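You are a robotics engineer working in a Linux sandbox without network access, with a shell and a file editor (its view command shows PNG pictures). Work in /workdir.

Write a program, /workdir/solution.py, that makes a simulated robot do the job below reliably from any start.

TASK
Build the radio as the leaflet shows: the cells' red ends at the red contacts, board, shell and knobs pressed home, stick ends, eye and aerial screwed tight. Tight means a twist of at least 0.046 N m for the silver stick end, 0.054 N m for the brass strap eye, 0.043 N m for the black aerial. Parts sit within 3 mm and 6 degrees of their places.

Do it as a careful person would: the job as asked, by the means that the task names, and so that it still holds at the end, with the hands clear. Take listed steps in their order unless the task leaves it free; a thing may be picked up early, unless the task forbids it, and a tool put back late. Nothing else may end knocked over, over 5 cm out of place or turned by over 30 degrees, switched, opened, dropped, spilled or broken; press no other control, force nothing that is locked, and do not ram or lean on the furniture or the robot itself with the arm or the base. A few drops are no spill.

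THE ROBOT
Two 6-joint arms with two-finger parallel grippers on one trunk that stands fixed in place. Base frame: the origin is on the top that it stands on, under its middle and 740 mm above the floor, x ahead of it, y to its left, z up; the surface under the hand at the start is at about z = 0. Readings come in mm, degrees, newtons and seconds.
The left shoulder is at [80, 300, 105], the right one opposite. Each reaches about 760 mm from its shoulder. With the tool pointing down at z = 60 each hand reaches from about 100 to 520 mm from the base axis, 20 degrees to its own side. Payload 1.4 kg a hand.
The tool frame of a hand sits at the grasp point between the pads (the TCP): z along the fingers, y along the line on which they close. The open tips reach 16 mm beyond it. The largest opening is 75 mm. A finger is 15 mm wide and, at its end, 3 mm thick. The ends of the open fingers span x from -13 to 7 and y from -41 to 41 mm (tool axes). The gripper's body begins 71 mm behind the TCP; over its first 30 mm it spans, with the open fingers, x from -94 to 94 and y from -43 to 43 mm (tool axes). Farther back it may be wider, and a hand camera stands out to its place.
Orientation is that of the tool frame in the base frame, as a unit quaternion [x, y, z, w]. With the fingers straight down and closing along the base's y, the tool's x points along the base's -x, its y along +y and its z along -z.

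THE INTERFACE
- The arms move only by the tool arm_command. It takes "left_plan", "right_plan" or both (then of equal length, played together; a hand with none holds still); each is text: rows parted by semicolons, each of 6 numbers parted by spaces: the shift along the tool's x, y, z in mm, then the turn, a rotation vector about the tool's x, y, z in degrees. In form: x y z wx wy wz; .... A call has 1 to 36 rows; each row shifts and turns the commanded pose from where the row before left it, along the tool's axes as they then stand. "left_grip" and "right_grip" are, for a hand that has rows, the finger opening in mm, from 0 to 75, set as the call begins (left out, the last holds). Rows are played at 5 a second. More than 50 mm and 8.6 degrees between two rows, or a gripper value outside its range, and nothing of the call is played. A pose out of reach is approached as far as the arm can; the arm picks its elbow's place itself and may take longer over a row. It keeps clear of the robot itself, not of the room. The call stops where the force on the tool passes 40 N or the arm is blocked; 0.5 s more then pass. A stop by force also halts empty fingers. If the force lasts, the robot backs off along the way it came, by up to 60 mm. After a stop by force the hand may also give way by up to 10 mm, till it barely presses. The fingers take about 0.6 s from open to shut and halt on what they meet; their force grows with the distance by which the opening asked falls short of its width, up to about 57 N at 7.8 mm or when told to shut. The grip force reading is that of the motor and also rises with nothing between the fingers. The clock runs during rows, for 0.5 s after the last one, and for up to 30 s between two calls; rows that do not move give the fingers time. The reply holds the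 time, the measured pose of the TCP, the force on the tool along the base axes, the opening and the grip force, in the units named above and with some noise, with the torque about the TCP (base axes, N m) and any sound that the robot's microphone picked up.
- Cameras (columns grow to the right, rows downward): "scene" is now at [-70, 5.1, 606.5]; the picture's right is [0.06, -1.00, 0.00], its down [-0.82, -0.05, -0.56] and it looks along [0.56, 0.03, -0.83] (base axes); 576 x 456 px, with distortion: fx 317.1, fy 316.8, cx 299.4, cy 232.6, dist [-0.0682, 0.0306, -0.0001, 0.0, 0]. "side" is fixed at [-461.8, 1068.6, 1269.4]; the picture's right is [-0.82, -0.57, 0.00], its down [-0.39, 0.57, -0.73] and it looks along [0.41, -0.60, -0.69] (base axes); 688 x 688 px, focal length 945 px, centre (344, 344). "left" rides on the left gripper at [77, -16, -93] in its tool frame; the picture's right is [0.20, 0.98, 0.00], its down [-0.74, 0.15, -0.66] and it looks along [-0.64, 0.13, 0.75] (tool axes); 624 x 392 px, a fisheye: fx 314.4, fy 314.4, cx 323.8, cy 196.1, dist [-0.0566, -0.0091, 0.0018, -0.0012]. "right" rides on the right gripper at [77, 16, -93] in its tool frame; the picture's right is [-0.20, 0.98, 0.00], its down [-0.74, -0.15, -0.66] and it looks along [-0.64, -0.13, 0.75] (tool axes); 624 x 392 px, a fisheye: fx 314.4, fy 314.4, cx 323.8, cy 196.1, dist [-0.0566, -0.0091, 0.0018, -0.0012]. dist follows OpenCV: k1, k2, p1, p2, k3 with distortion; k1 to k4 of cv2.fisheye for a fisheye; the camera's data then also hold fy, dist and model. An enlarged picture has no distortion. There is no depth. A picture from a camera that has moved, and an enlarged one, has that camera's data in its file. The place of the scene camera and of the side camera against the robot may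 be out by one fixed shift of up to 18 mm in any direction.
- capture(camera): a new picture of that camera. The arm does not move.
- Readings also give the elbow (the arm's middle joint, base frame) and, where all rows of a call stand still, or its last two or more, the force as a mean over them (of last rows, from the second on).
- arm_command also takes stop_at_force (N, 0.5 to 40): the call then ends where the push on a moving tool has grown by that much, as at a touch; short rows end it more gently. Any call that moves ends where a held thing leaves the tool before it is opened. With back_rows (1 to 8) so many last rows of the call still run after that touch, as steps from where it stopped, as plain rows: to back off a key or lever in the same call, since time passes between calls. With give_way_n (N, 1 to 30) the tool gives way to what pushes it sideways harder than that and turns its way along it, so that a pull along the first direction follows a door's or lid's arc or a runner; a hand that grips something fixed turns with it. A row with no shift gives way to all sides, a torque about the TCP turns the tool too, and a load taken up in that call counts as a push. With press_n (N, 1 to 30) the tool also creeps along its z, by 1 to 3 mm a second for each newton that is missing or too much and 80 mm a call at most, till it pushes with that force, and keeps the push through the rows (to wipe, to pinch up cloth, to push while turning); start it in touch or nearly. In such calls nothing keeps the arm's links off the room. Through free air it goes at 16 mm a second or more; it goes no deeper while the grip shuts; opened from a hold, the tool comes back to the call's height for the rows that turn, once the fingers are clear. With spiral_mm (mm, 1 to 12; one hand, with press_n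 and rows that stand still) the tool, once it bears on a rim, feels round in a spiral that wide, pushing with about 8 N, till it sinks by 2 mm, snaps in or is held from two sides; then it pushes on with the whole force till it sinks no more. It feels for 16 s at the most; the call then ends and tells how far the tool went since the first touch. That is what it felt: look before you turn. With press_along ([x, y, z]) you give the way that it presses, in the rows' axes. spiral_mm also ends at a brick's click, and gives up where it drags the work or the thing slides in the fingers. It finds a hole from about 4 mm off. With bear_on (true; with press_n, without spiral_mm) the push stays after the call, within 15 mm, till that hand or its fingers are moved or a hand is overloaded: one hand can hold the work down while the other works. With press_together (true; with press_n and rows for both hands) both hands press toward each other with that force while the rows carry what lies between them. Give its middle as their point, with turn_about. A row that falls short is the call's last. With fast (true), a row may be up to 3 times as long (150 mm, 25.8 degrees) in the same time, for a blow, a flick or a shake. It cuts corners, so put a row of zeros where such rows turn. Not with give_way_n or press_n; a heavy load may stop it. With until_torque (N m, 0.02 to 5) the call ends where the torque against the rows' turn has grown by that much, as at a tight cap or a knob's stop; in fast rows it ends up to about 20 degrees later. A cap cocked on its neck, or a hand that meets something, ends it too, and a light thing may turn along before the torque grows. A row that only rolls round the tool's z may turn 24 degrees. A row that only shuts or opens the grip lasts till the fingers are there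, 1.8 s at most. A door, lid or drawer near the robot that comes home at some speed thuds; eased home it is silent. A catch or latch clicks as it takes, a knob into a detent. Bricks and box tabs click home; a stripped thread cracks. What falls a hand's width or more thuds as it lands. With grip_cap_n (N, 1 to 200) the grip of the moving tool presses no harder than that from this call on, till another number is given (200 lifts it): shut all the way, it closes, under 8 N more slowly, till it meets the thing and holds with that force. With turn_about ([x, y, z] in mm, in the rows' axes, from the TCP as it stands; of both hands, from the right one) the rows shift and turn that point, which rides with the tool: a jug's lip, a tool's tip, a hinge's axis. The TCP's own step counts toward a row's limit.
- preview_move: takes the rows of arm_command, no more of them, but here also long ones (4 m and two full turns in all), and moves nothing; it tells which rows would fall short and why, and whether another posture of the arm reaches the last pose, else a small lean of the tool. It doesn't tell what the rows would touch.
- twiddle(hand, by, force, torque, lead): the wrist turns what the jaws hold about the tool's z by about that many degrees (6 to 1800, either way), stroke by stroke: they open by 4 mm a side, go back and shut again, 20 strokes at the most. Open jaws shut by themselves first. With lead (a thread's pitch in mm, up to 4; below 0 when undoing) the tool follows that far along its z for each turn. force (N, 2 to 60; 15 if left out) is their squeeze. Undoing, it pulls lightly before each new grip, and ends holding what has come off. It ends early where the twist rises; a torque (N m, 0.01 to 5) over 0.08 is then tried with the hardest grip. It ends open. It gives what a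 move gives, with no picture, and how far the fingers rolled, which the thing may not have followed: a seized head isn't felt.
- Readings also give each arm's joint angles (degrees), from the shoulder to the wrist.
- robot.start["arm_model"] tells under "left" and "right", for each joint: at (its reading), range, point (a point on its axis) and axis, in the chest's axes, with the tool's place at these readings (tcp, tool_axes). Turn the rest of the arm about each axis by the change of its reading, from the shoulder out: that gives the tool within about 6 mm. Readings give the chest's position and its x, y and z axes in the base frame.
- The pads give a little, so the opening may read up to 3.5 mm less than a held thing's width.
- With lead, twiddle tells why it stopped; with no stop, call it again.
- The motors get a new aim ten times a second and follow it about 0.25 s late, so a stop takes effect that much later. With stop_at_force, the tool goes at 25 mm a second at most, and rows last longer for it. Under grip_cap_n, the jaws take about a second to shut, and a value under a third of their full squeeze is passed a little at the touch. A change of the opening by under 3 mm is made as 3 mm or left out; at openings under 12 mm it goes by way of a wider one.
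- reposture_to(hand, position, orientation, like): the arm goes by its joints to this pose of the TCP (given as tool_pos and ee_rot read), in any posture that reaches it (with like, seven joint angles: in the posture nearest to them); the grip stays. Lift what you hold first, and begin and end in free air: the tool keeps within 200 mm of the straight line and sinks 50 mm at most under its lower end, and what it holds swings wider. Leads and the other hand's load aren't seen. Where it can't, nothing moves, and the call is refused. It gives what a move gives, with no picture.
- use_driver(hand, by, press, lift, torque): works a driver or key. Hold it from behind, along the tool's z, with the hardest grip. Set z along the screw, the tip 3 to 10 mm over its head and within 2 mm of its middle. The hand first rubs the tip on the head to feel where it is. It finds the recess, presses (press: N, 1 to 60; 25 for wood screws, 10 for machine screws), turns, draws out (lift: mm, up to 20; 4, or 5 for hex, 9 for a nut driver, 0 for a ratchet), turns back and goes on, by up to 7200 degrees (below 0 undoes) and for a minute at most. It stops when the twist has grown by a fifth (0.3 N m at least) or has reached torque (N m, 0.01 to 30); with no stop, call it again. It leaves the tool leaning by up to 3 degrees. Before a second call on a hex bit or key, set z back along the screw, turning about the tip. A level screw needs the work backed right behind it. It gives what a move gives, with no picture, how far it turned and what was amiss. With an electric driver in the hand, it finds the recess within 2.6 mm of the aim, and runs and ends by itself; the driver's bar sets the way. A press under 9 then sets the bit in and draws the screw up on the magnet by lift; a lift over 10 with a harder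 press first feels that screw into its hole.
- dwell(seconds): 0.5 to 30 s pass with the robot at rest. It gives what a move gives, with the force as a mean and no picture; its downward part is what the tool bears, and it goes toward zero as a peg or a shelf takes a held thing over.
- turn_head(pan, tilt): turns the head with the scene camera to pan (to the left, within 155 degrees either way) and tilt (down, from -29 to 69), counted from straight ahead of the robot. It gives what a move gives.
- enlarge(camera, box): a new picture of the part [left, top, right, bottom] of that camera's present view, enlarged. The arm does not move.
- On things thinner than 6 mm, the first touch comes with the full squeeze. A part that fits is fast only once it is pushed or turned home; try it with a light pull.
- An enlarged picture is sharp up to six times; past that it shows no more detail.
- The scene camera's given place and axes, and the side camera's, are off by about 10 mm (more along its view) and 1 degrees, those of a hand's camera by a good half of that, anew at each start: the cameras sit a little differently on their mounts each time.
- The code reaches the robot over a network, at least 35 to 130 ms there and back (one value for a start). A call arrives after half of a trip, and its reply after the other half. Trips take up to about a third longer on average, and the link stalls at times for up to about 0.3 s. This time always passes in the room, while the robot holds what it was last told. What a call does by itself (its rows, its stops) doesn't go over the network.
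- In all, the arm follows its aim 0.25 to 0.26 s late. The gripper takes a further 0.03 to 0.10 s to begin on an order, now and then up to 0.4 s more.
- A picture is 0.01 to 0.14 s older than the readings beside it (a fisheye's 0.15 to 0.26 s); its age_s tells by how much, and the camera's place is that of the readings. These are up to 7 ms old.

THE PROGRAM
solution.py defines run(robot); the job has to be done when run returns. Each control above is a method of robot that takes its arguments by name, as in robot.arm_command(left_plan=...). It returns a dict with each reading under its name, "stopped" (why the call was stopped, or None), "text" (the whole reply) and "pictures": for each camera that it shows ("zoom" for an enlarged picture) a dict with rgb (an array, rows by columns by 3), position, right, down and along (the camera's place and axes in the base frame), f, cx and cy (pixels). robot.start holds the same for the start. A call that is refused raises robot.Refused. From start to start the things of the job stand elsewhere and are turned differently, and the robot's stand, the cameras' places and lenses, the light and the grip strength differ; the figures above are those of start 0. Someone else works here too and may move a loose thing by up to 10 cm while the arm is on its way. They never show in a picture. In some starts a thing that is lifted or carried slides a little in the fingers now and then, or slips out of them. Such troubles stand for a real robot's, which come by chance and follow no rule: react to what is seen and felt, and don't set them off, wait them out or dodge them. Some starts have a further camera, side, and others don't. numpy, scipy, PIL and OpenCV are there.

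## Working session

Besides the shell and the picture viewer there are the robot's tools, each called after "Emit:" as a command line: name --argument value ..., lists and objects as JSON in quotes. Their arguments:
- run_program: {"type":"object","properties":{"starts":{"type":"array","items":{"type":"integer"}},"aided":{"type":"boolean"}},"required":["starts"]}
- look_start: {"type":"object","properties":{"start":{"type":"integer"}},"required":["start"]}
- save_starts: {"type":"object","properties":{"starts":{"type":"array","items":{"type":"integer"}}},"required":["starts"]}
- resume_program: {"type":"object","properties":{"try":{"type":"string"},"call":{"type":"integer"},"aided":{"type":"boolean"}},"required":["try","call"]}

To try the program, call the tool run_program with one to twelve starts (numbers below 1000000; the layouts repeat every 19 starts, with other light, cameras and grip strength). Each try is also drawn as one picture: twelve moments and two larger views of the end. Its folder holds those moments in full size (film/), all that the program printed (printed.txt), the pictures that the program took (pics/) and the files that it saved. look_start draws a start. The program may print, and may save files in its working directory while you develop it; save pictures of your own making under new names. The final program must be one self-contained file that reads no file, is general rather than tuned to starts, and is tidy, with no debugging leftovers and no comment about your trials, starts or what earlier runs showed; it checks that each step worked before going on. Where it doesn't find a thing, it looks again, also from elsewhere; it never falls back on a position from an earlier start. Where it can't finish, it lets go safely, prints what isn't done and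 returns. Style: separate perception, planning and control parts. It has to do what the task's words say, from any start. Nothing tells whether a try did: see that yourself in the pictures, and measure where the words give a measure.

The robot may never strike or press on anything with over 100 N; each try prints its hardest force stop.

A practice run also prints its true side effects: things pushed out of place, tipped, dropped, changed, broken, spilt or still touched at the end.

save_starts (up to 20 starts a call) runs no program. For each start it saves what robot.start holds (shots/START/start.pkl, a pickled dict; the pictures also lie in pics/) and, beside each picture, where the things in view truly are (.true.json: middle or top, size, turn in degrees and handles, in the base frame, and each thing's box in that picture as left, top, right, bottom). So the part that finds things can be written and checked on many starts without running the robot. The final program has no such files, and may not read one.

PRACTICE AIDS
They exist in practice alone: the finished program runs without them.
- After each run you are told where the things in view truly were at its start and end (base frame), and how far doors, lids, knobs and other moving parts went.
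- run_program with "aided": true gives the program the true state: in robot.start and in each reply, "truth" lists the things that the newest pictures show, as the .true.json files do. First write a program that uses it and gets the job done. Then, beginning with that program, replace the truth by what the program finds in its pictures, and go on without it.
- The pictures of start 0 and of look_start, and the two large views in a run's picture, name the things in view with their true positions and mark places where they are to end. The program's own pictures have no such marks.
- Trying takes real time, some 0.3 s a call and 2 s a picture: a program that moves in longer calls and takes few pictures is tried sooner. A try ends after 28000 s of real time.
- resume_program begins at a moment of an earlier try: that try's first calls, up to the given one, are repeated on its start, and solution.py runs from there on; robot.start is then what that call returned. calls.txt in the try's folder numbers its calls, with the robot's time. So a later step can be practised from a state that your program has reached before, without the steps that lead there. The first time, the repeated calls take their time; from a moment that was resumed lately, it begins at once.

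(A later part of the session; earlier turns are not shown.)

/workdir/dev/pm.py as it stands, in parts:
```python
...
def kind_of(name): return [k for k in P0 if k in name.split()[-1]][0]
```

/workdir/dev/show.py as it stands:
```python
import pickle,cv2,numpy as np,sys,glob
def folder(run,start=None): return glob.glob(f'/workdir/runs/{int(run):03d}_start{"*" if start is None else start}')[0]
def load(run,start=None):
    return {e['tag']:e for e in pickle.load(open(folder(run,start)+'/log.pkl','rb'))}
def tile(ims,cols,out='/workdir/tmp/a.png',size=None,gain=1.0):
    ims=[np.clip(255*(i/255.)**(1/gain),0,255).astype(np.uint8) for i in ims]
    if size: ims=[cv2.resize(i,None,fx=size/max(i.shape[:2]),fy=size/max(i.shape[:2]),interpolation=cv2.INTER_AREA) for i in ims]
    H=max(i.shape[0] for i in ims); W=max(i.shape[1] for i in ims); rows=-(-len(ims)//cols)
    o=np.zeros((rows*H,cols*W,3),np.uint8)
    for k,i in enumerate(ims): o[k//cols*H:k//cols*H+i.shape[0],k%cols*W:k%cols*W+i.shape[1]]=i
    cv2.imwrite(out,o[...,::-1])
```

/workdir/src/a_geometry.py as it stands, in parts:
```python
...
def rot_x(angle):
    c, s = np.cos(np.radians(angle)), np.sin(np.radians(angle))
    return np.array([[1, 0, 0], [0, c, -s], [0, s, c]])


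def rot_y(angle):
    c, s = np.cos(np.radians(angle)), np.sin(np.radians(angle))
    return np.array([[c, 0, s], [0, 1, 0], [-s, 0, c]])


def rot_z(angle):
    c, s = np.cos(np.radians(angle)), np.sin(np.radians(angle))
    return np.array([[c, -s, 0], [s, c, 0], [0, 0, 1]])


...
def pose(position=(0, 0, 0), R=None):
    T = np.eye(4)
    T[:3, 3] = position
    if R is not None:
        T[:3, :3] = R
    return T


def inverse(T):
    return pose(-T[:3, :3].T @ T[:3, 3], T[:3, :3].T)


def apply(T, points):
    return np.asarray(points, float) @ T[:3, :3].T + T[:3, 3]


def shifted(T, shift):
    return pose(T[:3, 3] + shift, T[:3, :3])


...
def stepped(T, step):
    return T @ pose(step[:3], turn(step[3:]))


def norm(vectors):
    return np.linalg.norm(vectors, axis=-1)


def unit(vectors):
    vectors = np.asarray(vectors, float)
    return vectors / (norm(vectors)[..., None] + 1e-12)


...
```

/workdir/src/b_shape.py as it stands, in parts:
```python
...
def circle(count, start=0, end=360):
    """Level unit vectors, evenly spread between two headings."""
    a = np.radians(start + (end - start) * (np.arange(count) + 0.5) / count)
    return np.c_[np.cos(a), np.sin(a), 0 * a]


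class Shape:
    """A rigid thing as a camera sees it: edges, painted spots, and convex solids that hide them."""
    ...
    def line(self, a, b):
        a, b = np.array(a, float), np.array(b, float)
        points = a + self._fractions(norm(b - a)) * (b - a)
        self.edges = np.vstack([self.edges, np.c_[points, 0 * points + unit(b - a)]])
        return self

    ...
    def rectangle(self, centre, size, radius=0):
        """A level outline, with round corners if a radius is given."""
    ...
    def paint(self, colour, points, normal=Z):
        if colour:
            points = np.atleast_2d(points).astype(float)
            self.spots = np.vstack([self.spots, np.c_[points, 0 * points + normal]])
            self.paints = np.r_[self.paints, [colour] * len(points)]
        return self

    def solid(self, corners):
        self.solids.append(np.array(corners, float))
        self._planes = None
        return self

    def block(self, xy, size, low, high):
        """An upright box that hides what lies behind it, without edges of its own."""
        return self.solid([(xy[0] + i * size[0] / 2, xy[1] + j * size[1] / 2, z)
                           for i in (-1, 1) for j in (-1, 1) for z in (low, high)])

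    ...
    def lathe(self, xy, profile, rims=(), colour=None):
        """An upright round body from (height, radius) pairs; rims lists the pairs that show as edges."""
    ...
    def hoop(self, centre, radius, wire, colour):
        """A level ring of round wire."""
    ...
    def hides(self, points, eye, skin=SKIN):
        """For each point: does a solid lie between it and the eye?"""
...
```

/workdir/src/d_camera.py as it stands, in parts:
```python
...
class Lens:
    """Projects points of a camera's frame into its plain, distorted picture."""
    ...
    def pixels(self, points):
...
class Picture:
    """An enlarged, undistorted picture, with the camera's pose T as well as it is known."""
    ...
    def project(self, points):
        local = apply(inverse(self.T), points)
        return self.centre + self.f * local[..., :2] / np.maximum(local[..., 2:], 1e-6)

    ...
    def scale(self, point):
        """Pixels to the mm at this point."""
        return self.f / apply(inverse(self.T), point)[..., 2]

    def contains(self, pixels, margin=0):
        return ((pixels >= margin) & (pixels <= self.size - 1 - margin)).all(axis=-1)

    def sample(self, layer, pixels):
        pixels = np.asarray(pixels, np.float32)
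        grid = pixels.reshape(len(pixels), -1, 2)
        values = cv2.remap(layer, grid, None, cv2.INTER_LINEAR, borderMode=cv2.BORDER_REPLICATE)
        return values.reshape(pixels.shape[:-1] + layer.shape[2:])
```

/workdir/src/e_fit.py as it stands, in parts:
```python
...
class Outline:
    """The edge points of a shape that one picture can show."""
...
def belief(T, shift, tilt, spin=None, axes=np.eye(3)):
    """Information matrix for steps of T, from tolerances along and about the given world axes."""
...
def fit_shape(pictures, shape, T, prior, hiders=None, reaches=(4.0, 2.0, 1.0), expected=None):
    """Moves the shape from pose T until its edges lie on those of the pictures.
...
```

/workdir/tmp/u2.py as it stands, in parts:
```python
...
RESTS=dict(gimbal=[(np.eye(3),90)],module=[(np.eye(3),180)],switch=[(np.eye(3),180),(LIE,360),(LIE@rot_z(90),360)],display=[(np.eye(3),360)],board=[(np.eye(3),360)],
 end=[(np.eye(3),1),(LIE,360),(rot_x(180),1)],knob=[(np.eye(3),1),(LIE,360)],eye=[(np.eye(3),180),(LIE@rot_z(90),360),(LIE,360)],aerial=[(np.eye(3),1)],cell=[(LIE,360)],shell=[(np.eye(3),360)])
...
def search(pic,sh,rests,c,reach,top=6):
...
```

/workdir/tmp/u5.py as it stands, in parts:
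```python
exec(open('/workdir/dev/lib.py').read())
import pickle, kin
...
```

View /workdir/tmp/a.png

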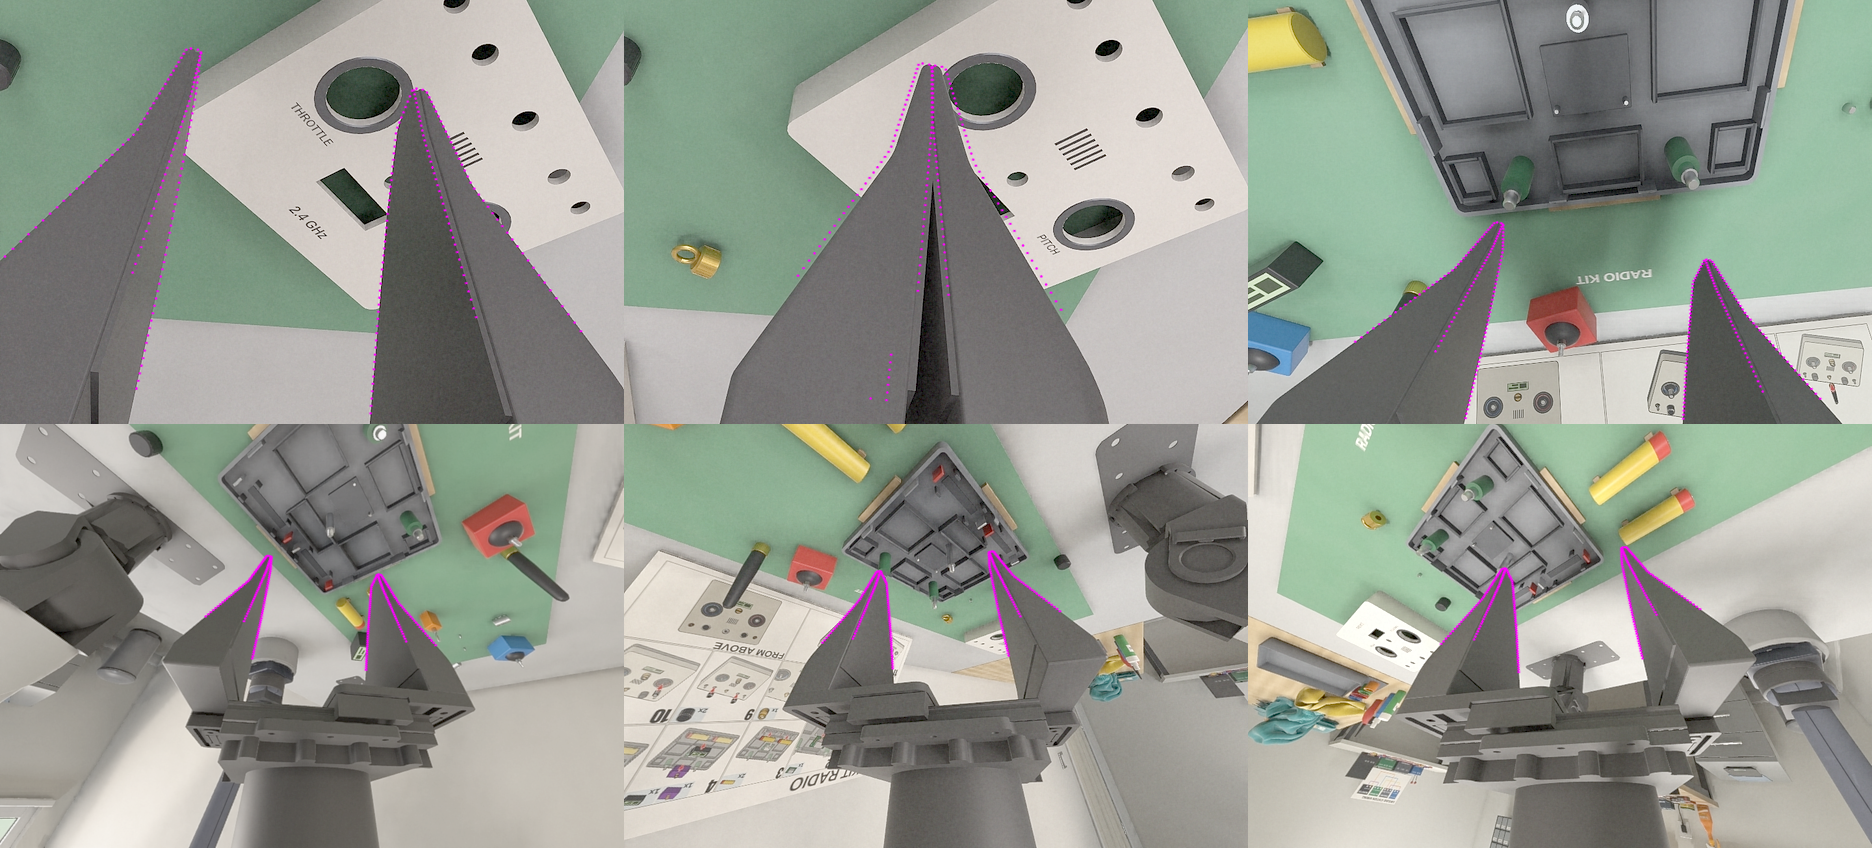

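```bash
cd /workdir; cat > src/c_parts.py <<'E'


# ======================================================================
# Shapes: the kit and the hand
#
# The radio's frame lies on the mat under the middle of the back shell,
# x to the right and y away from the robot. A part's frame lies in the
# middle of its underside, z up as it is built in.
# ======================================================================

O = (0, 0)
MAT_TOP = 8.0
MAT_CENTRE, MAT_SIZE = (0, 40), (840, 300)


def mat_shape():
    """The mat with the jig, and the pegs and cradles that are part of it."""
    mat = Shape(3.0).rectangle(np.r_[MAT_CENTRE, 0], MAT_SIZE).block(MAT_CENTRE, MAT_SIZE, -MAT_TOP, 0)
    for side in (-1, 1):
        mat.box((side * 93.9, 0), (6, 60), 0, 4.8).box((0, side * 81.8), (70, 6), 0, 4.8)
    for peg in [(-135, 45), (150, 140), (310, 65), (360, 65)]:
        mat.block(peg, (3.5, 3.5), 0, 7)
    for cradle in itertools.product((126, 174), (-74, -56, -24, -6)):
        mat.block(cradle, (6, 4), 0, 4)
    return mat


def back_shape():
    back = Shape(1.5).block(O, (175, 151), 0, 4)
    back.rectangle([0, 0, 12], (180, 156), 7.3).rectangle([0, 0, 12], (173.9, 149.9), 4.3)
    back.rectangle([0, 0, 0], (180, 156), 7.3)

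    def pocket(xy, size):
        inner, wall = np.add(size, 0.87), 2.3
        for height, outline in [(4, inner), (10.8, inner), (4, inner + 2 * wall), (12, inner + 2 * wall)]:
            back.rectangle(np.r_[xy, height], outline)
        for k in range(4):
            a, b = inner / 2 if k % 2 == 0 else inner[::-1] / 2
            section = [(0, 0), (0, 10.8), (wall - 0.3, 12), (wall, 12), (wall, 0)]
            corners = np.array([(a + out, end * (b + wall), z) for out, z in section for end in (-1, 1)])
            back.solid(corners @ rot_z(90 * k).T + np.r_[xy, 0])

    for side in (-1, 1):
        back.block((side * 88.5, 0), (3, 146), 0, 12).block((0, side * 76.5), (170, 3), 0, 12)
        for y in (38, -30):
            back.block((-side * 85.5, side * y), (2.4, 16), 0, 18)
        back.block((side * 27, 73.5), (12, 2.4), 0, 18)
        pocket((side * 54, 4), (42, 42))
        pocket((side * 73, 56), (16, 20))
        back.lathe((side * 44, 55), [(4, 6.95), (30, 6.95), (30, 4), (38.3, 4), (38.3, 3), (45.8, 3), (47, 2.27)],
                   (0, 1, 3, 6))
        back.lathe((side * 17, 25), [(9, 1.6), (14, 1.6), (15, 0.9)], (2,))
        back.box((side * 42, -60), (48, 8), 4, 5.5)
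        for end in (-1, 1):
            back.box((side * 42 + end * 34.33, -60), (2.1, 9.8), 4, 17.8)
            for y in (-70.75, -49.25):
                back.box((side * 42 + end * 22, y), (5.8, 2.3), 4, 15.3)
    pocket((0, 55), (44, 26))
    pocket((0, -33), (54, 20))
    back.block((0, -73.5), (9, 2.4), 0, 18).box((0, 14), (39.9, 29.9), 4, 8.9)
    return back.lathe((0, -11), [(4, 4), (36, 4), (36, 2.5), (43.5, 2.5), (45, 1.5)], (1, 4))


def board_shape():
    board = Shape().rectangle([0, 0, 3], (42, 32), 2.2).rectangle([0, 0, 0], (42, 32), 2.2).block(O, (41.4, 31.4), 0, 3)
    board.box((0, -2.5), (23.8, 16.8), 3, 14, 'silver').rectangle([0, 11, 4], (22.3, 4.1))
    board.paint('black', [(x, 11, 4) for x in (-9, -5.5, -2, 2, 5.5, 9)])
    for side in (-1, 1):
        board.arc([side * 17, 11, 3], 1.95)
        for y in (-12, -8, -4, 0):
            board.rectangle([side * 17, y, 3], (4.2, 2.2)).paint('brass', (side * 17, y, 3))
        board.paint('green', [(side * x, y, 3) for x, y in [(17, 5), (14, 6), (13, 14), (4, 14.5), (4, -14), (10, -14)]])
    return board.paint('green', [(x, y, 0) for x in (-12, 0, 12) for y in (-10, 0, 10)], -Z)


def cell_shape():
    cell = Shape(1.2).lathe(O, [(-32.5, 8.5), (-31.8, 9.1), (22.6, 9.1)], (0, 2), 'yellow')
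    return cell.lathe(O, [(22.6, 9.1), (31.8, 9.1), (32.5, 8.5)], (2,), 'red').arc([0, 0, 32.5], 4)


def module_shape():
    module = Shape().box(O, (43.7, 25.7), 0.15, 24.9, 'purple')
    return module.lathe(O, [(24.9, 4.25), (34.9, 4.25), (34.9, 3), (41.5, 3), (43, 2)], (0, 1, 4))


def display_shape():
    display = Shape().box(O, (53.7, 19.7), 0.15, 27.6, 'black', top=False).rectangle([0, 0, 28.3], (44.1, 15.1))
    for x, y, length, width in [(-11.9, 0, 15.1, 9.1), (9.3, 3, 20.4, 3.2), (5.8, -2.9, 13.3, 3.2)]:
        display.rectangle([x, y, 28.3], (length, width))
    display.paint('black', [(x, y, 28.3) for x in (-17, -12, -7) for y in (-2.5, 0, 2.5)])
    return display.paint('screen', [(x, y, 28.3) for x in (14.5, 17, 19.5) for y in (-5, -2.5, 0)])


def gimbal_shape(colour):
    gimbal = Shape().box(O, (41.7, 41.7), 0.15, 25, colour)
    gimbal.lathe(O, [(25, 14), (29, 12.8), (32.3, 10.3), (35, 6.8), (36.2, 3.5)], (0,), 'black')
    return gimbal.lathe(O, [(36.2, 3.5), (37.4, 3.5), (37.4, 2.05), (45.4, 2.05), (47, 1.05)], (1, 4))


def switch_shape():
    switch = Shape().box(O, (15.7, 19.7), 0.15, 25.1, 'orange')
    return switch.lathe(O, [(25.1, 3.4), (33, 3.4), (33, 1.6), (45.6, 2.35), (48.1, 1.55)], (0, 1, 4))


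def front_shape():
    front = Shape(1.5).rectangle([0, 0, 25], (180, 156), 7.4).rectangle([0, 0, 0], (180, 156), 7.4)
    front.rectangle([0, -33, 25], (45, 15)).arc([0, 55, 25], 5.5).arc([0, -11, 25], 4.6)
    front.paint('black', [(x, -33, 25) for x in (-15, -5, 5, 15)])
    for side in (-1, 1):
        front.arc([side * 54, 4, 25], 15.85).arc([side * 54, 4, 25], 20.9)
        front.arc([side * 73, 56, 25], 4.5).arc([side * 44, 55, 25], 5)
        front.paint('black', [side * 54, 4, 25] + 18.4 * circle(4))
        front.paint('white', [(side * x, y, 25) for x in (28, 80) for y in (-68, -45, -18, 32, 70)])
    rounded = [(i * 82.6, j * 70.6, z) + 7.4 * out for i in (-1, 1) for j in (-1, 1) for z in (0, 25) for out in circle(16)]
    return front.solid(rounded)


def eye_shape():
    eye = Shape(0.8).lathe(O, [(0, 8), (9.9, 8), (11.1, 6.75)], (0, 1, 2), 'brass').arc([0, 0, 0], 2.8)
    return eye.add(Shape(0.8).hoop(np.zeros(3), 6.5, 1.45, 'brass'), pose((0, 0, 17), rot_x(90)))


def knob_shape():
    knob = Shape(0.8).lathe(O, [(0, 8.5), (14.8, 8.55), (16, 7.3)], (0, 1, 2), 'black').arc([0, 0, 0], 3.3)
    return knob.paint('black', 4 * circle(4) + 16 * Z).paint('black', 6 * circle(4), -Z)


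def stick_end_shape():
    end = Shape(0.7).lathe(O, [(0, 5.7), (0.4, 6), (18.8, 6.08), (20, 4.78)], (0, 2, 3), 'silver')
    return end.arc([0, 0, 0], 2.3).paint('silver', 2 * circle(3) + 20 * Z)


def aerial_shape():
    aerial = Shape(1.2).lathe(O, [(0, 7), (11.2, 7)], (0, 1), 'brass')
    return aerial.lathe(O, [(11.2, 6.2), (38.5, 6), (75.7, 4.2), (79, 2.8)], (3,), 'black')


@functools.lru_cache(maxsize=64)
def finger_shape(opening):
    """Both fingers in the tool's frame, as far as the hand's camera sees them."""
    fingers = Shape(1.5)
    for side in (-1, 1):
        def at(x, y, z):
            return x, side * (y + opening / 2 - 0.08), z
        front = [at(6.5, 0, 16), at(6.75, 0, 0), at(7.3, 2.3, -40)]
        outer = [at(6.5, 2.77, 16), at(6.9, 7.4, -11.3), at(7.3, 18.9, -40)]
        back = [at(-5.4, 0, 16), at(-27.4, 0.6, -10), at(-44.4, 1.7, -30)]
        for chain in (front, outer, back, [outer[0], front[0], back[0]]):
            for a, b in zip(chain, chain[1:]):
                fingers.line(a, b)
        fingers.solid(front[:2] + outer[:2] + back[:2] + [at(-5.4, 1, 16)])
        fingers.solid(front[1:] + outer[1:] + back[1:] + [at(7.5, 30, -62), at(7.5, 3, -62), at(-80, 3, -62)])
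    return fingers


@dataclass(frozen=True)
class Hold:
    """Two opposite faces of a part by which the fingers can take it."""
    centre: tuple   # the point between them, in the part's frame
    closing: tuple  # the direction across them; None for any direction across a round part
    width: float
    depth: float    # how far past the centre the fingertips go, coming from above


@dataclass(eq=False)
class Kind:
    name: str
    shape: Shape
    colour: str       # the colour by which it is found
    symmetry: int     # it looks the same this many times in a turn about its z; 0 if it is round
    rests: list       # the directions of its own frame that can point up when it lies on the table
    holds: list
    seats: list       # its poses in the radio's frame
    fastening: str    # 'set', 'press' or 'screw'
    entry: float      # height above its seat at which it first can touch its guides
    torque: float = 0.0

    def __post_init__(self):
        self.corners = self.shape.corners()
        self.middle = (self.corners.min(axis=0) + self.corners.max(axis=0)) / 2
        self.radius = norm(self.corners - self.middle).max()


def seats(*places, R=None):
    return [pose(place, R) for place in places]


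def box_holds(size, height, depth):
    return [Hold((0, 0, height), tuple(axis), width, depth) for axis, width in zip((X, Y), size)]


MAT, BACK = mat_shape(), back_shape()
BOARD = Kind('main board', board_shape(), 'silver', 1, [Z, -Z], [Hold((0, -2.5, 9), tuple(X), 24, 4.5)],
             seats((0, 14, 9)), 'press', 6)
CELL = Kind('cell', cell_shape(), 'yellow', 0, [X, Z, -Z], [Hold((0, 0, 0), None, 18, 4)],
            seats((-42, -60, 14.5), (42, -60, 14.5), R=rot_y(90)), 'press', 13)
MODULE = Kind('radio module', module_shape(), 'purple', 2, [Z, X, Y], box_holds((44, 26), 17, 5),
              seats((0, 55, 4)), 'set', 8)
DISPLAY = Kind('display', display_shape(), 'black', 1, [Z, Y, -Y, -Z, X, -X], box_holds((54, 20), 18, 5),
               seats((0, -33, 4)), 'set', 8)
RED_GIMBAL = Kind('red gimbal', gimbal_shape('red'), 'red', 4, [Z, X], box_holds((42, 42), 17, 5),
                  seats((-54, 4, 4)), 'set', 8)
BLUE_GIMBAL = Kind('blue gimbal', gimbal_shape('blue'), 'blue', 4, [Z, X], box_holds((42, 42), 17, 5),
                   seats((54, 4, 4)), 'set', 8)
SWITCH = Kind('switch', switch_shape(), 'orange', 2, [Z, X, Y], box_holds((16, 20), 17, 5),
              seats((-73, 56, 4), (73, 56, 4)), 'set', 8)
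FRONT = Kind('front shell', front_shape(), 'white', 1, [Z], [Hold((0, -59.25, 21), tuple(Y), 37.5, 3)],
             seats((0, 0, 12)), 'press', 18)
EYE = Kind('strap eye', eye_shape(), 'brass', 2, [Z, Y, X, X + Y, X - Y], [Hold((0, 0, 6), None, 16, 3.5)],
           seats((0, -11, 37)), 'screw', 8, 0.054)
KNOB = Kind('knob', knob_shape(), 'black', 0, [Z, X, -Z], [Hold((0, 0, 8), None, 17, 4)],
            seats((-44, 55, 38.3), (44, 55, 38.3)), 'press', 8.7)
STICK_END = Kind('stick end', stick_end_shape(), 'silver', 0, [Z, X, -Z], [Hold((0, 0, 12), None, 12, 6)],
                 seats((-54, 4, 41.4), (54, 4, 41.4)), 'screw', 9.6, 0.046)
AERIAL = Kind('aerial', aerial_shape(), 'black', 0, [Z, X], [Hold((0, 0, 7), None, 14, 4)],
              seats((0, 55, 38.9)), 'screw', 8.1, 0.043)
LEAFLET_ORDER = [BOARD, CELL, MODULE, DISPLAY, RED_GIMBAL, BLUE_GIMBAL, SWITCH, FRONT, EYE, KNOB, STICK_END, AERIAL]
E
cat >> dev/lib.py <<'E'
def kind_named(name): return [k for k in LEAFLET_ORDER if k.name in name][0]
def crop(pic,items,size=300,gain=1.4,pad=.58,centre=None,r=None,hiders=()):
    if centre is None:
        px=pic.project(apply(items[0][1],items[0][0].corners())); c=(px.min(0)+px.max(0))/2; r=np.ptp(px,axis=0).max()*pad
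    else: c=pic.project(centre); r=r*pic.scale(centre)
    k=size/2/r; im=np.clip(255*(pic.rgb/255.)**(1/gain),0,255).astype(np.uint8)
    out=cv2.warpAffine(im,np.array([[k,0,size/2-k*c[0]],[0,k,size/2-k*c[1]]]),(size,size),flags=cv2.INTER_CUBIC)
    for j,(sh,T) in enumerate(items):
        o=Outline(pic,sh,T,hiders,limit=9000)
        for p in (o.pixels-c)*k+size/2: cv2.circle(out,tuple(np.round(p*16).astype(int)),7,[(255,0,255),(0,255,255),(255,255,0)][j%3],-1,cv2.LINE_AA,4)
    return out
def label(im,text):
    for i,t in enumerate(text.split('\n')): cv2.putText(im,t,(2,12+13*i),0,.42,(0,0,0),3); cv2.putText(im,t,(2,12+13*i),0,.42,(255,255,0))
    return im
E
cat > tmp/u6.py <<'E'
exec(open('/workdir/tmp/u2.py').read().split("if __name__")[0])
res=pickle.load(open('tmp/partposes.pkl','rb')); cal=pickle.load(open('tmp/scenecal.pkl','rb')); LL={}; S=[]; ims=[]
def spots(pic,sh,T):
    eye=apply(inverse(T),pic.eye); p,n=sh.spots[:,:3],sh.spots[:,3:]; ok=((unit(eye-p)*n).sum(1)>.3)&~sh.hides(p,eye); px=pic.project(apply(T,p)); ok&=pic.contains(px,2)
    return pic.sample(cv2.GaussianBlur(pic.rgb,(0,0),1),px[ok]).astype(float),sh.paints[ok]
def matcol(pic):
    a=pic.rgb[::4,::4].reshape(-1,3).astype(float)+4; m=(a[:,1]>1.2*a[:,0])&(a[:,1]>1.1*a[:,2])&(a[:,1]>40)
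    return np.median(a[m],0)-4 if m.mean()>.1 else None
for k,key,T,sup,t in res:
    if key[:2] not in LL: LL[key[:2]]=load(*key[:2])
    pic=Picture(LL[key[:2]][key[2]]['pic']); K=kind_named(t['name']); m=matcol(pic)
    if k=='knob' and t['tilt']>45: ims.append(crop(pic,[],centre=apply(T,K.middle),r=18,gain=2))
    if k=='end' and t['centre'][2]<13: ims.append(crop(pic,[],centre=apply(T,K.middle),r=18,gain=1))
    if sup<.6 or m is None: continue
    if k=='board': T=stepped(T,[0,0,-3,0,0,0])
    c,n=spots(pic,K.shape,T); S+=[('hand',key[1],K.name,a,b,m) for a,b in zip(n,c)]
for s,(TJ,Tc) in cal.items():
    L=load(9,s); pics=[Picture(L[f'S{i}']['pic'],Tc) for i in range(8)]
    print(s,'mat',[None if matcol(p) is None else tuple(matcol(p).astype(int).tolist()) for p in pics[1:3]+[Picture(L[t]['pic']) for t in('Jleft1','P11','Jright1','P8')]],'table',pics[2].sample(pics[2].rgb,pics[2].project(apply(TJ,[[100,-160,-8]]))))
    for t in L['scene']['truth']:
        c=np.array(t['centre'])+[-15,0,0]; K=kind_named(t['name']); pic=min(pics,key=lambda p:norm(p.project(c)-p.size/2)); m=matcol(pic)
        T=max((fit_shape([pic],K.shape,T,belief(T,2,2,5),reaches=(3,1.5)) for _,T in search(pic,K.shape,RESTS[kind_of(t['name'])],c,8,3)),key=lambda f:f.support).T
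        if m is not None: c,n=spots(pic,K.shape,T); S+=[('scene',s,K.name,a,b,m) for a,b in zip(n,c)]
pickle.dump(S,open('tmp/spots.pkl','wb'))
for cam in('hand','scene'):
  for kn,col in sorted({(s[2],s[3]) for s in S},key=lambda a:a[::-1]):
    a=np.array([np.log((s[4]+8)/(s[5]+8)) for s in S if s[0]==cam and s[2]==kn and s[3]==col])
    if len(a): f=np.c_[a[:,0]-a[:,1],a[:,2]-a[:,1],a[:,1]]; print(cam,col,kn,len(a),*np.percentile(f,[10,50,90],axis=0).T)
tile(ims,7)
E
python tmp/u6.py
```

```text
Traceback (most recent call last):
  File "/workdir/tmp/u6.py", line 16, in <module>
    c,n=spots(pic,K.shape,T); S+=[('hand',key[1],K.name,a,b,m) for a,b in zip(n,c)]
        ~~~~~^^^^^^^^^^^^^^^
  File "/workdir/tmp/u6.py", line 5, in spots
    return pic.sample(cv2.GaussianBlur(pic.rgb,(0,0),1),px[ok]).astype(float),sh.paints[ok]
           ~~~~~~~~~~^^^^^^^^^^^^^^^^^^^^^^^^^^^^^^^^^^^^^^^^^^
  File "/workdir/src/d_camera.py", line 72, in sample
    grid = pixels.reshape(len(pixels), -1, 2)
ValueError: cannot reshape array of size 0 into shape (0,newaxis,2)
```

```bash
cd /workdir; python - <<'E'
s=open('src/d_camera.py').read()
s=s.replace("""        grid = pixels.reshape(len(pixels), -1, 2)
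""","""        if not pixels.size:
            return np.zeros(pixels.shape[:-1] + layer.shape[2:])
        grid = pixels.reshape(len(pixels), -1, 2)
""")
open('src/d_camera.py','w').write(s)
E
python tmp/u6.py
```

```text
22 mat [(86, 126, 91), (89, 131, 94), (93, 134, 97), (83, 120, 87), (75, 107, 78), (68, 98, 71)] table [[199 197 185]]
30 mat [(111, 169, 129), (107, 164, 125), (95, 140, 105), (87, 129, 96), (94, 136, 98), (73, 106, 77)] table [[227 233 231]]
36 mat [(73, 109, 84), (74, 111, 86), (96, 138, 104), (80, 113, 86), (90, 128, 94), (65, 94, 68)] table [[156 158 157]]
25 mat [(85, 134, 108), (87, 138, 110), (96, 143, 112), (56, 83, 64), (75, 120, 95), (53, 84, 66)] table [[174 183 190]]
45 mat [(65, 101, 78), (68, 106, 82), (73, 107, 81), (63, 93, 70), (75, 118, 93), (74, 116, 91)] table [[142 146 148]]
31 mat [(78, 116, 93), (81, 120, 96), (84, 125, 97), (58, 88, 68), (93, 136, 105), (70, 103, 80)] table [[161 159 166]]
33 mat [(66, 94, 67), (73, 104, 74), (71, 104, 78), (71, 106, 78), (78, 111, 81), (70, 99, 73)] table [[145 135 126]]
24 mat [(61, 96, 74), (67, 104, 81), (78, 121, 95), (67, 104, 82), (83, 123, 95), (67, 101, 78)] table [[118 122 122]]
hand black aerial 19 [0.18 0.25 0.32] [0.12 0.2  0.25] [-1.22 -1.08 -1.  ]
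hand black blue gimbal 98 [0.23 0.35 0.39] [0.24 0.29 0.44] [-1.2  -1.   -0.62]
hand black display 135 [0.19 0.26 0.31] [0.02 0.09 0.21] [-1.06 -0.88 -0.65]
hand black front shell 168 [0.   0.35 0.38] [-0.03  0.25  0.31] [-1.52 -0.67 -0.07]
hand black knob 108 [0.14 0.37 0.39] [0.1  0.25 0.28] [-1.19 -1.04 -0.74]
hand black main board 48 [-0.11  0.27  0.39] [-0.16  0.12  0.25] [-1.66 -1.32 -1.05]
hand black red gimbal 85 [0.37 0.4  0.51] [0.21 0.24 0.28] [-1.28 -1.08 -0.73]
hand blue blue gimbal 111 [-0.39 -0.26 -0.21] [0.65 0.69 0.73] [-0.39 -0.16  0.02]
hand brass main board 66 [-0.19  0.38  0.6 ] [-0.55 -0.38  0.23] [-0.69 -0.38  0.06]
hand brass strap eye 169 [0.46 0.61 0.65] [-0.78 -0.62 -0.51] [-0.32 -0.01  0.41]
hand green main board 92 [-0.61 -0.42 -0.09] [-0.25 -0.19 -0.05] [-0.76 -0.5  -0.29]
hand orange switch 278 [0.9  0.96 1.  ] [-0.85 -0.72 -0.5 ] [-0.52 -0.27 -0.09]
hand purple radio module 154 [0.78 0.88 0.94] [0.89 0.99 1.08] [-0.97 -0.72 -0.49]
hand red cell 124 [0.5  1.32 1.54] [-0.84  0.08  0.19] [-0.98 -0.52  0.15]
hand red red gimbal 136 [1.11 1.39 1.56] [0.04 0.15 0.2 ] [-1.11 -0.86 -0.69]
hand screen display 81 [0.22 0.23 0.25] [-0.02 -0.01  0.01] [0.16 0.38 0.48]
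hand silver main board 123 [-0.14  0.37  0.4 ] [-0.19  0.2   0.24] [-0.7  -0.27  0.15]
hand silver stick end 208 [0.21 0.36 0.39] [0.11 0.21 0.25] [-0.23  0.03  0.3 ]
hand white front shell 280 [0.38 0.39 0.4 ] [0.2  0.21 0.22] [0.3  0.5  0.58]
hand yellow cell 379 [0.5  0.53 0.56] [-0.95 -0.81 -0.47] [-0.17  0.19  0.49]
scene black aerial 333 [0.09 0.26 0.35] [0.04 0.19 0.26] [-1.37 -1.17 -0.96]
scene black blue gimbal 82 [0.09 0.29 0.38] [0.27 0.39 0.57] [-1.21 -1.05 -0.74]
scene black display 153 [0.16 0.25 0.31] [0.   0.11 0.24] [-1.42 -0.91 -0.69]
scene black front shell 96 [0.01 0.35 0.37] [-0.03  0.27  0.29] [-1.78 -0.71 -0.6 ]
scene black knob 158 [0.05 0.35 0.38] [0.05 0.24 0.28] [-1.54 -1.14 -0.87]
scene black main board 30 [-0.06  0.19  0.35] [0.01 0.12 0.21] [-1.01 -0.66  0.06]
scene black red gimbal 81 [0.39 0.66 1.06] [0.22 0.26 0.29] [-1.41 -1.14 -0.8 ]
scene blue blue gimbal 149 [-0.44 -0.34 -0.21] [0.65 0.71 0.73] [-0.53 -0.31 -0.14]
scene brass aerial 56 [0.2  0.29 0.35] [-0.69 -0.6  -0.42] [-0.54 -0.43 -0.33]
scene brass main board 53 [0.34 0.39 0.45] [-0.32 -0.28 -0.24] [-0.28 -0.18 -0.03]
scene brass strap eye 112 [0.31 0.5  0.63] [-0.73 -0.53 -0.26] [-0.55 -0.13  0.16]
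scene green main board 85 [-0.44 -0.32 -0.07] [-0.17 -0.13 -0.05] [-0.57 -0.4  -0.3 ]
scene orange switch 327 [0.85 0.95 0.99] [-0.87 -0.72 -0.41] [-0.67 -0.4  -0.13]
scene purple radio module 134 [0.74 0.88 0.95] [0.82 1.   1.07] [-0.9  -0.71 -0.52]
scene red cell 128 [1.02 1.35 1.51] [-0.02  0.11  0.19] [-0.96 -0.73 -0.26]
scene red red gimbal 157 [1.25 1.47 1.55] [0.06 0.13 0.2 ] [-1.23 -0.88 -0.77]
scene screen display 72 [0.25 0.25 0.26] [0.01 0.03 0.04] [0.32 0.39 0.4 ]
scene silver main board 162 [-0.14  0.22  0.39] [-0.07  0.12  0.24] [-0.65 -0.24  0.22]
scene silver stick end 192 [0.06 0.34 0.38] [0.05 0.21 0.25] [-0.41 -0.11  0.32]
scene white front shell 153 [0.38 0.4  0.41] [0.2  0.21 0.27] [0.4  0.49 0.55]
scene yellow cell 384 [0.48 0.52 0.55] [-0.9  -0.72 -0.51] [-0.19  0.25  0.45]
```

View /workdir/tmp/a.png

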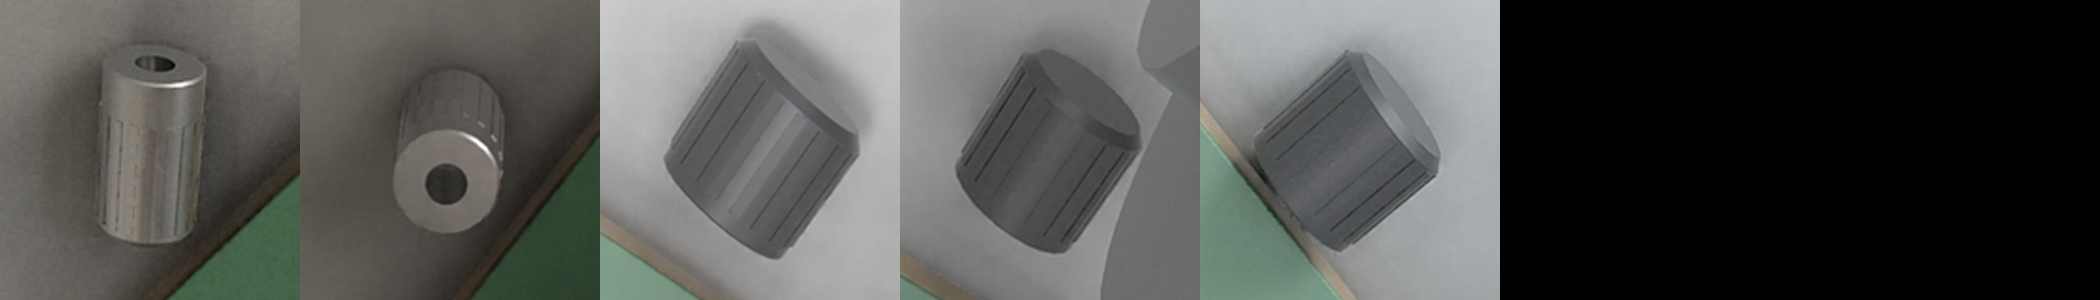

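```bash
cd /workdir; cat > tmp/u7.py <<'E'
exec(open('/workdir/dev/lib.py').read())
import pickle
cal=pickle.load(open('tmp/scenecal.pkl','rb')); ims=[]
for s in (36,24):
    TJ,Tc=cal[s]; Tc=shifted(Tc,[15,0,0]); TJ=shifted(TJ,[15,0,0]); d=load(9,s)['scene']['pic']; ln=Lens(d); k=1.0
    u,v=np.meshgrid(np.arange(800,-700,-1/k),np.arange(800,-120,-1/k)); P=np.stack([v,u,0*u],-1)
    px=ln.pixels(apply(inverse(Tc),P.reshape(-1,3))).reshape(u.shape+(2,)).astype(np.float32); im=cv2.remap(d['rgb'],px,None,cv2.INTER_CUBIC)
    im=np.clip(255*(im/255.)**.7,0,255).astype(np.uint8)
    for a in range(-700,801,100):
        for b in range(-100,801,100): cv2.drawMarker(im,(int((800-a)*k),int((800-b)*k)),(255,0,0),cv2.MARKER_CROSS,7)
        cv2.putText(im,str(a),(int((800-a)*k),14),0,.5,(255,0,0)); cv2.putText(im,str(a),(2,int((800-a)*k)),0,.5,(255,0,0))
    ims.append(im); print(TJ[:3,3],Tc[:3,3])
tile(ims[:1],1)
E
python tmp/u7.py
```

```text
[315. 140.   8.] [-72.72  32.31 600.43]
[265.  90.   8.] [-95.51  26.17 586.38]
```

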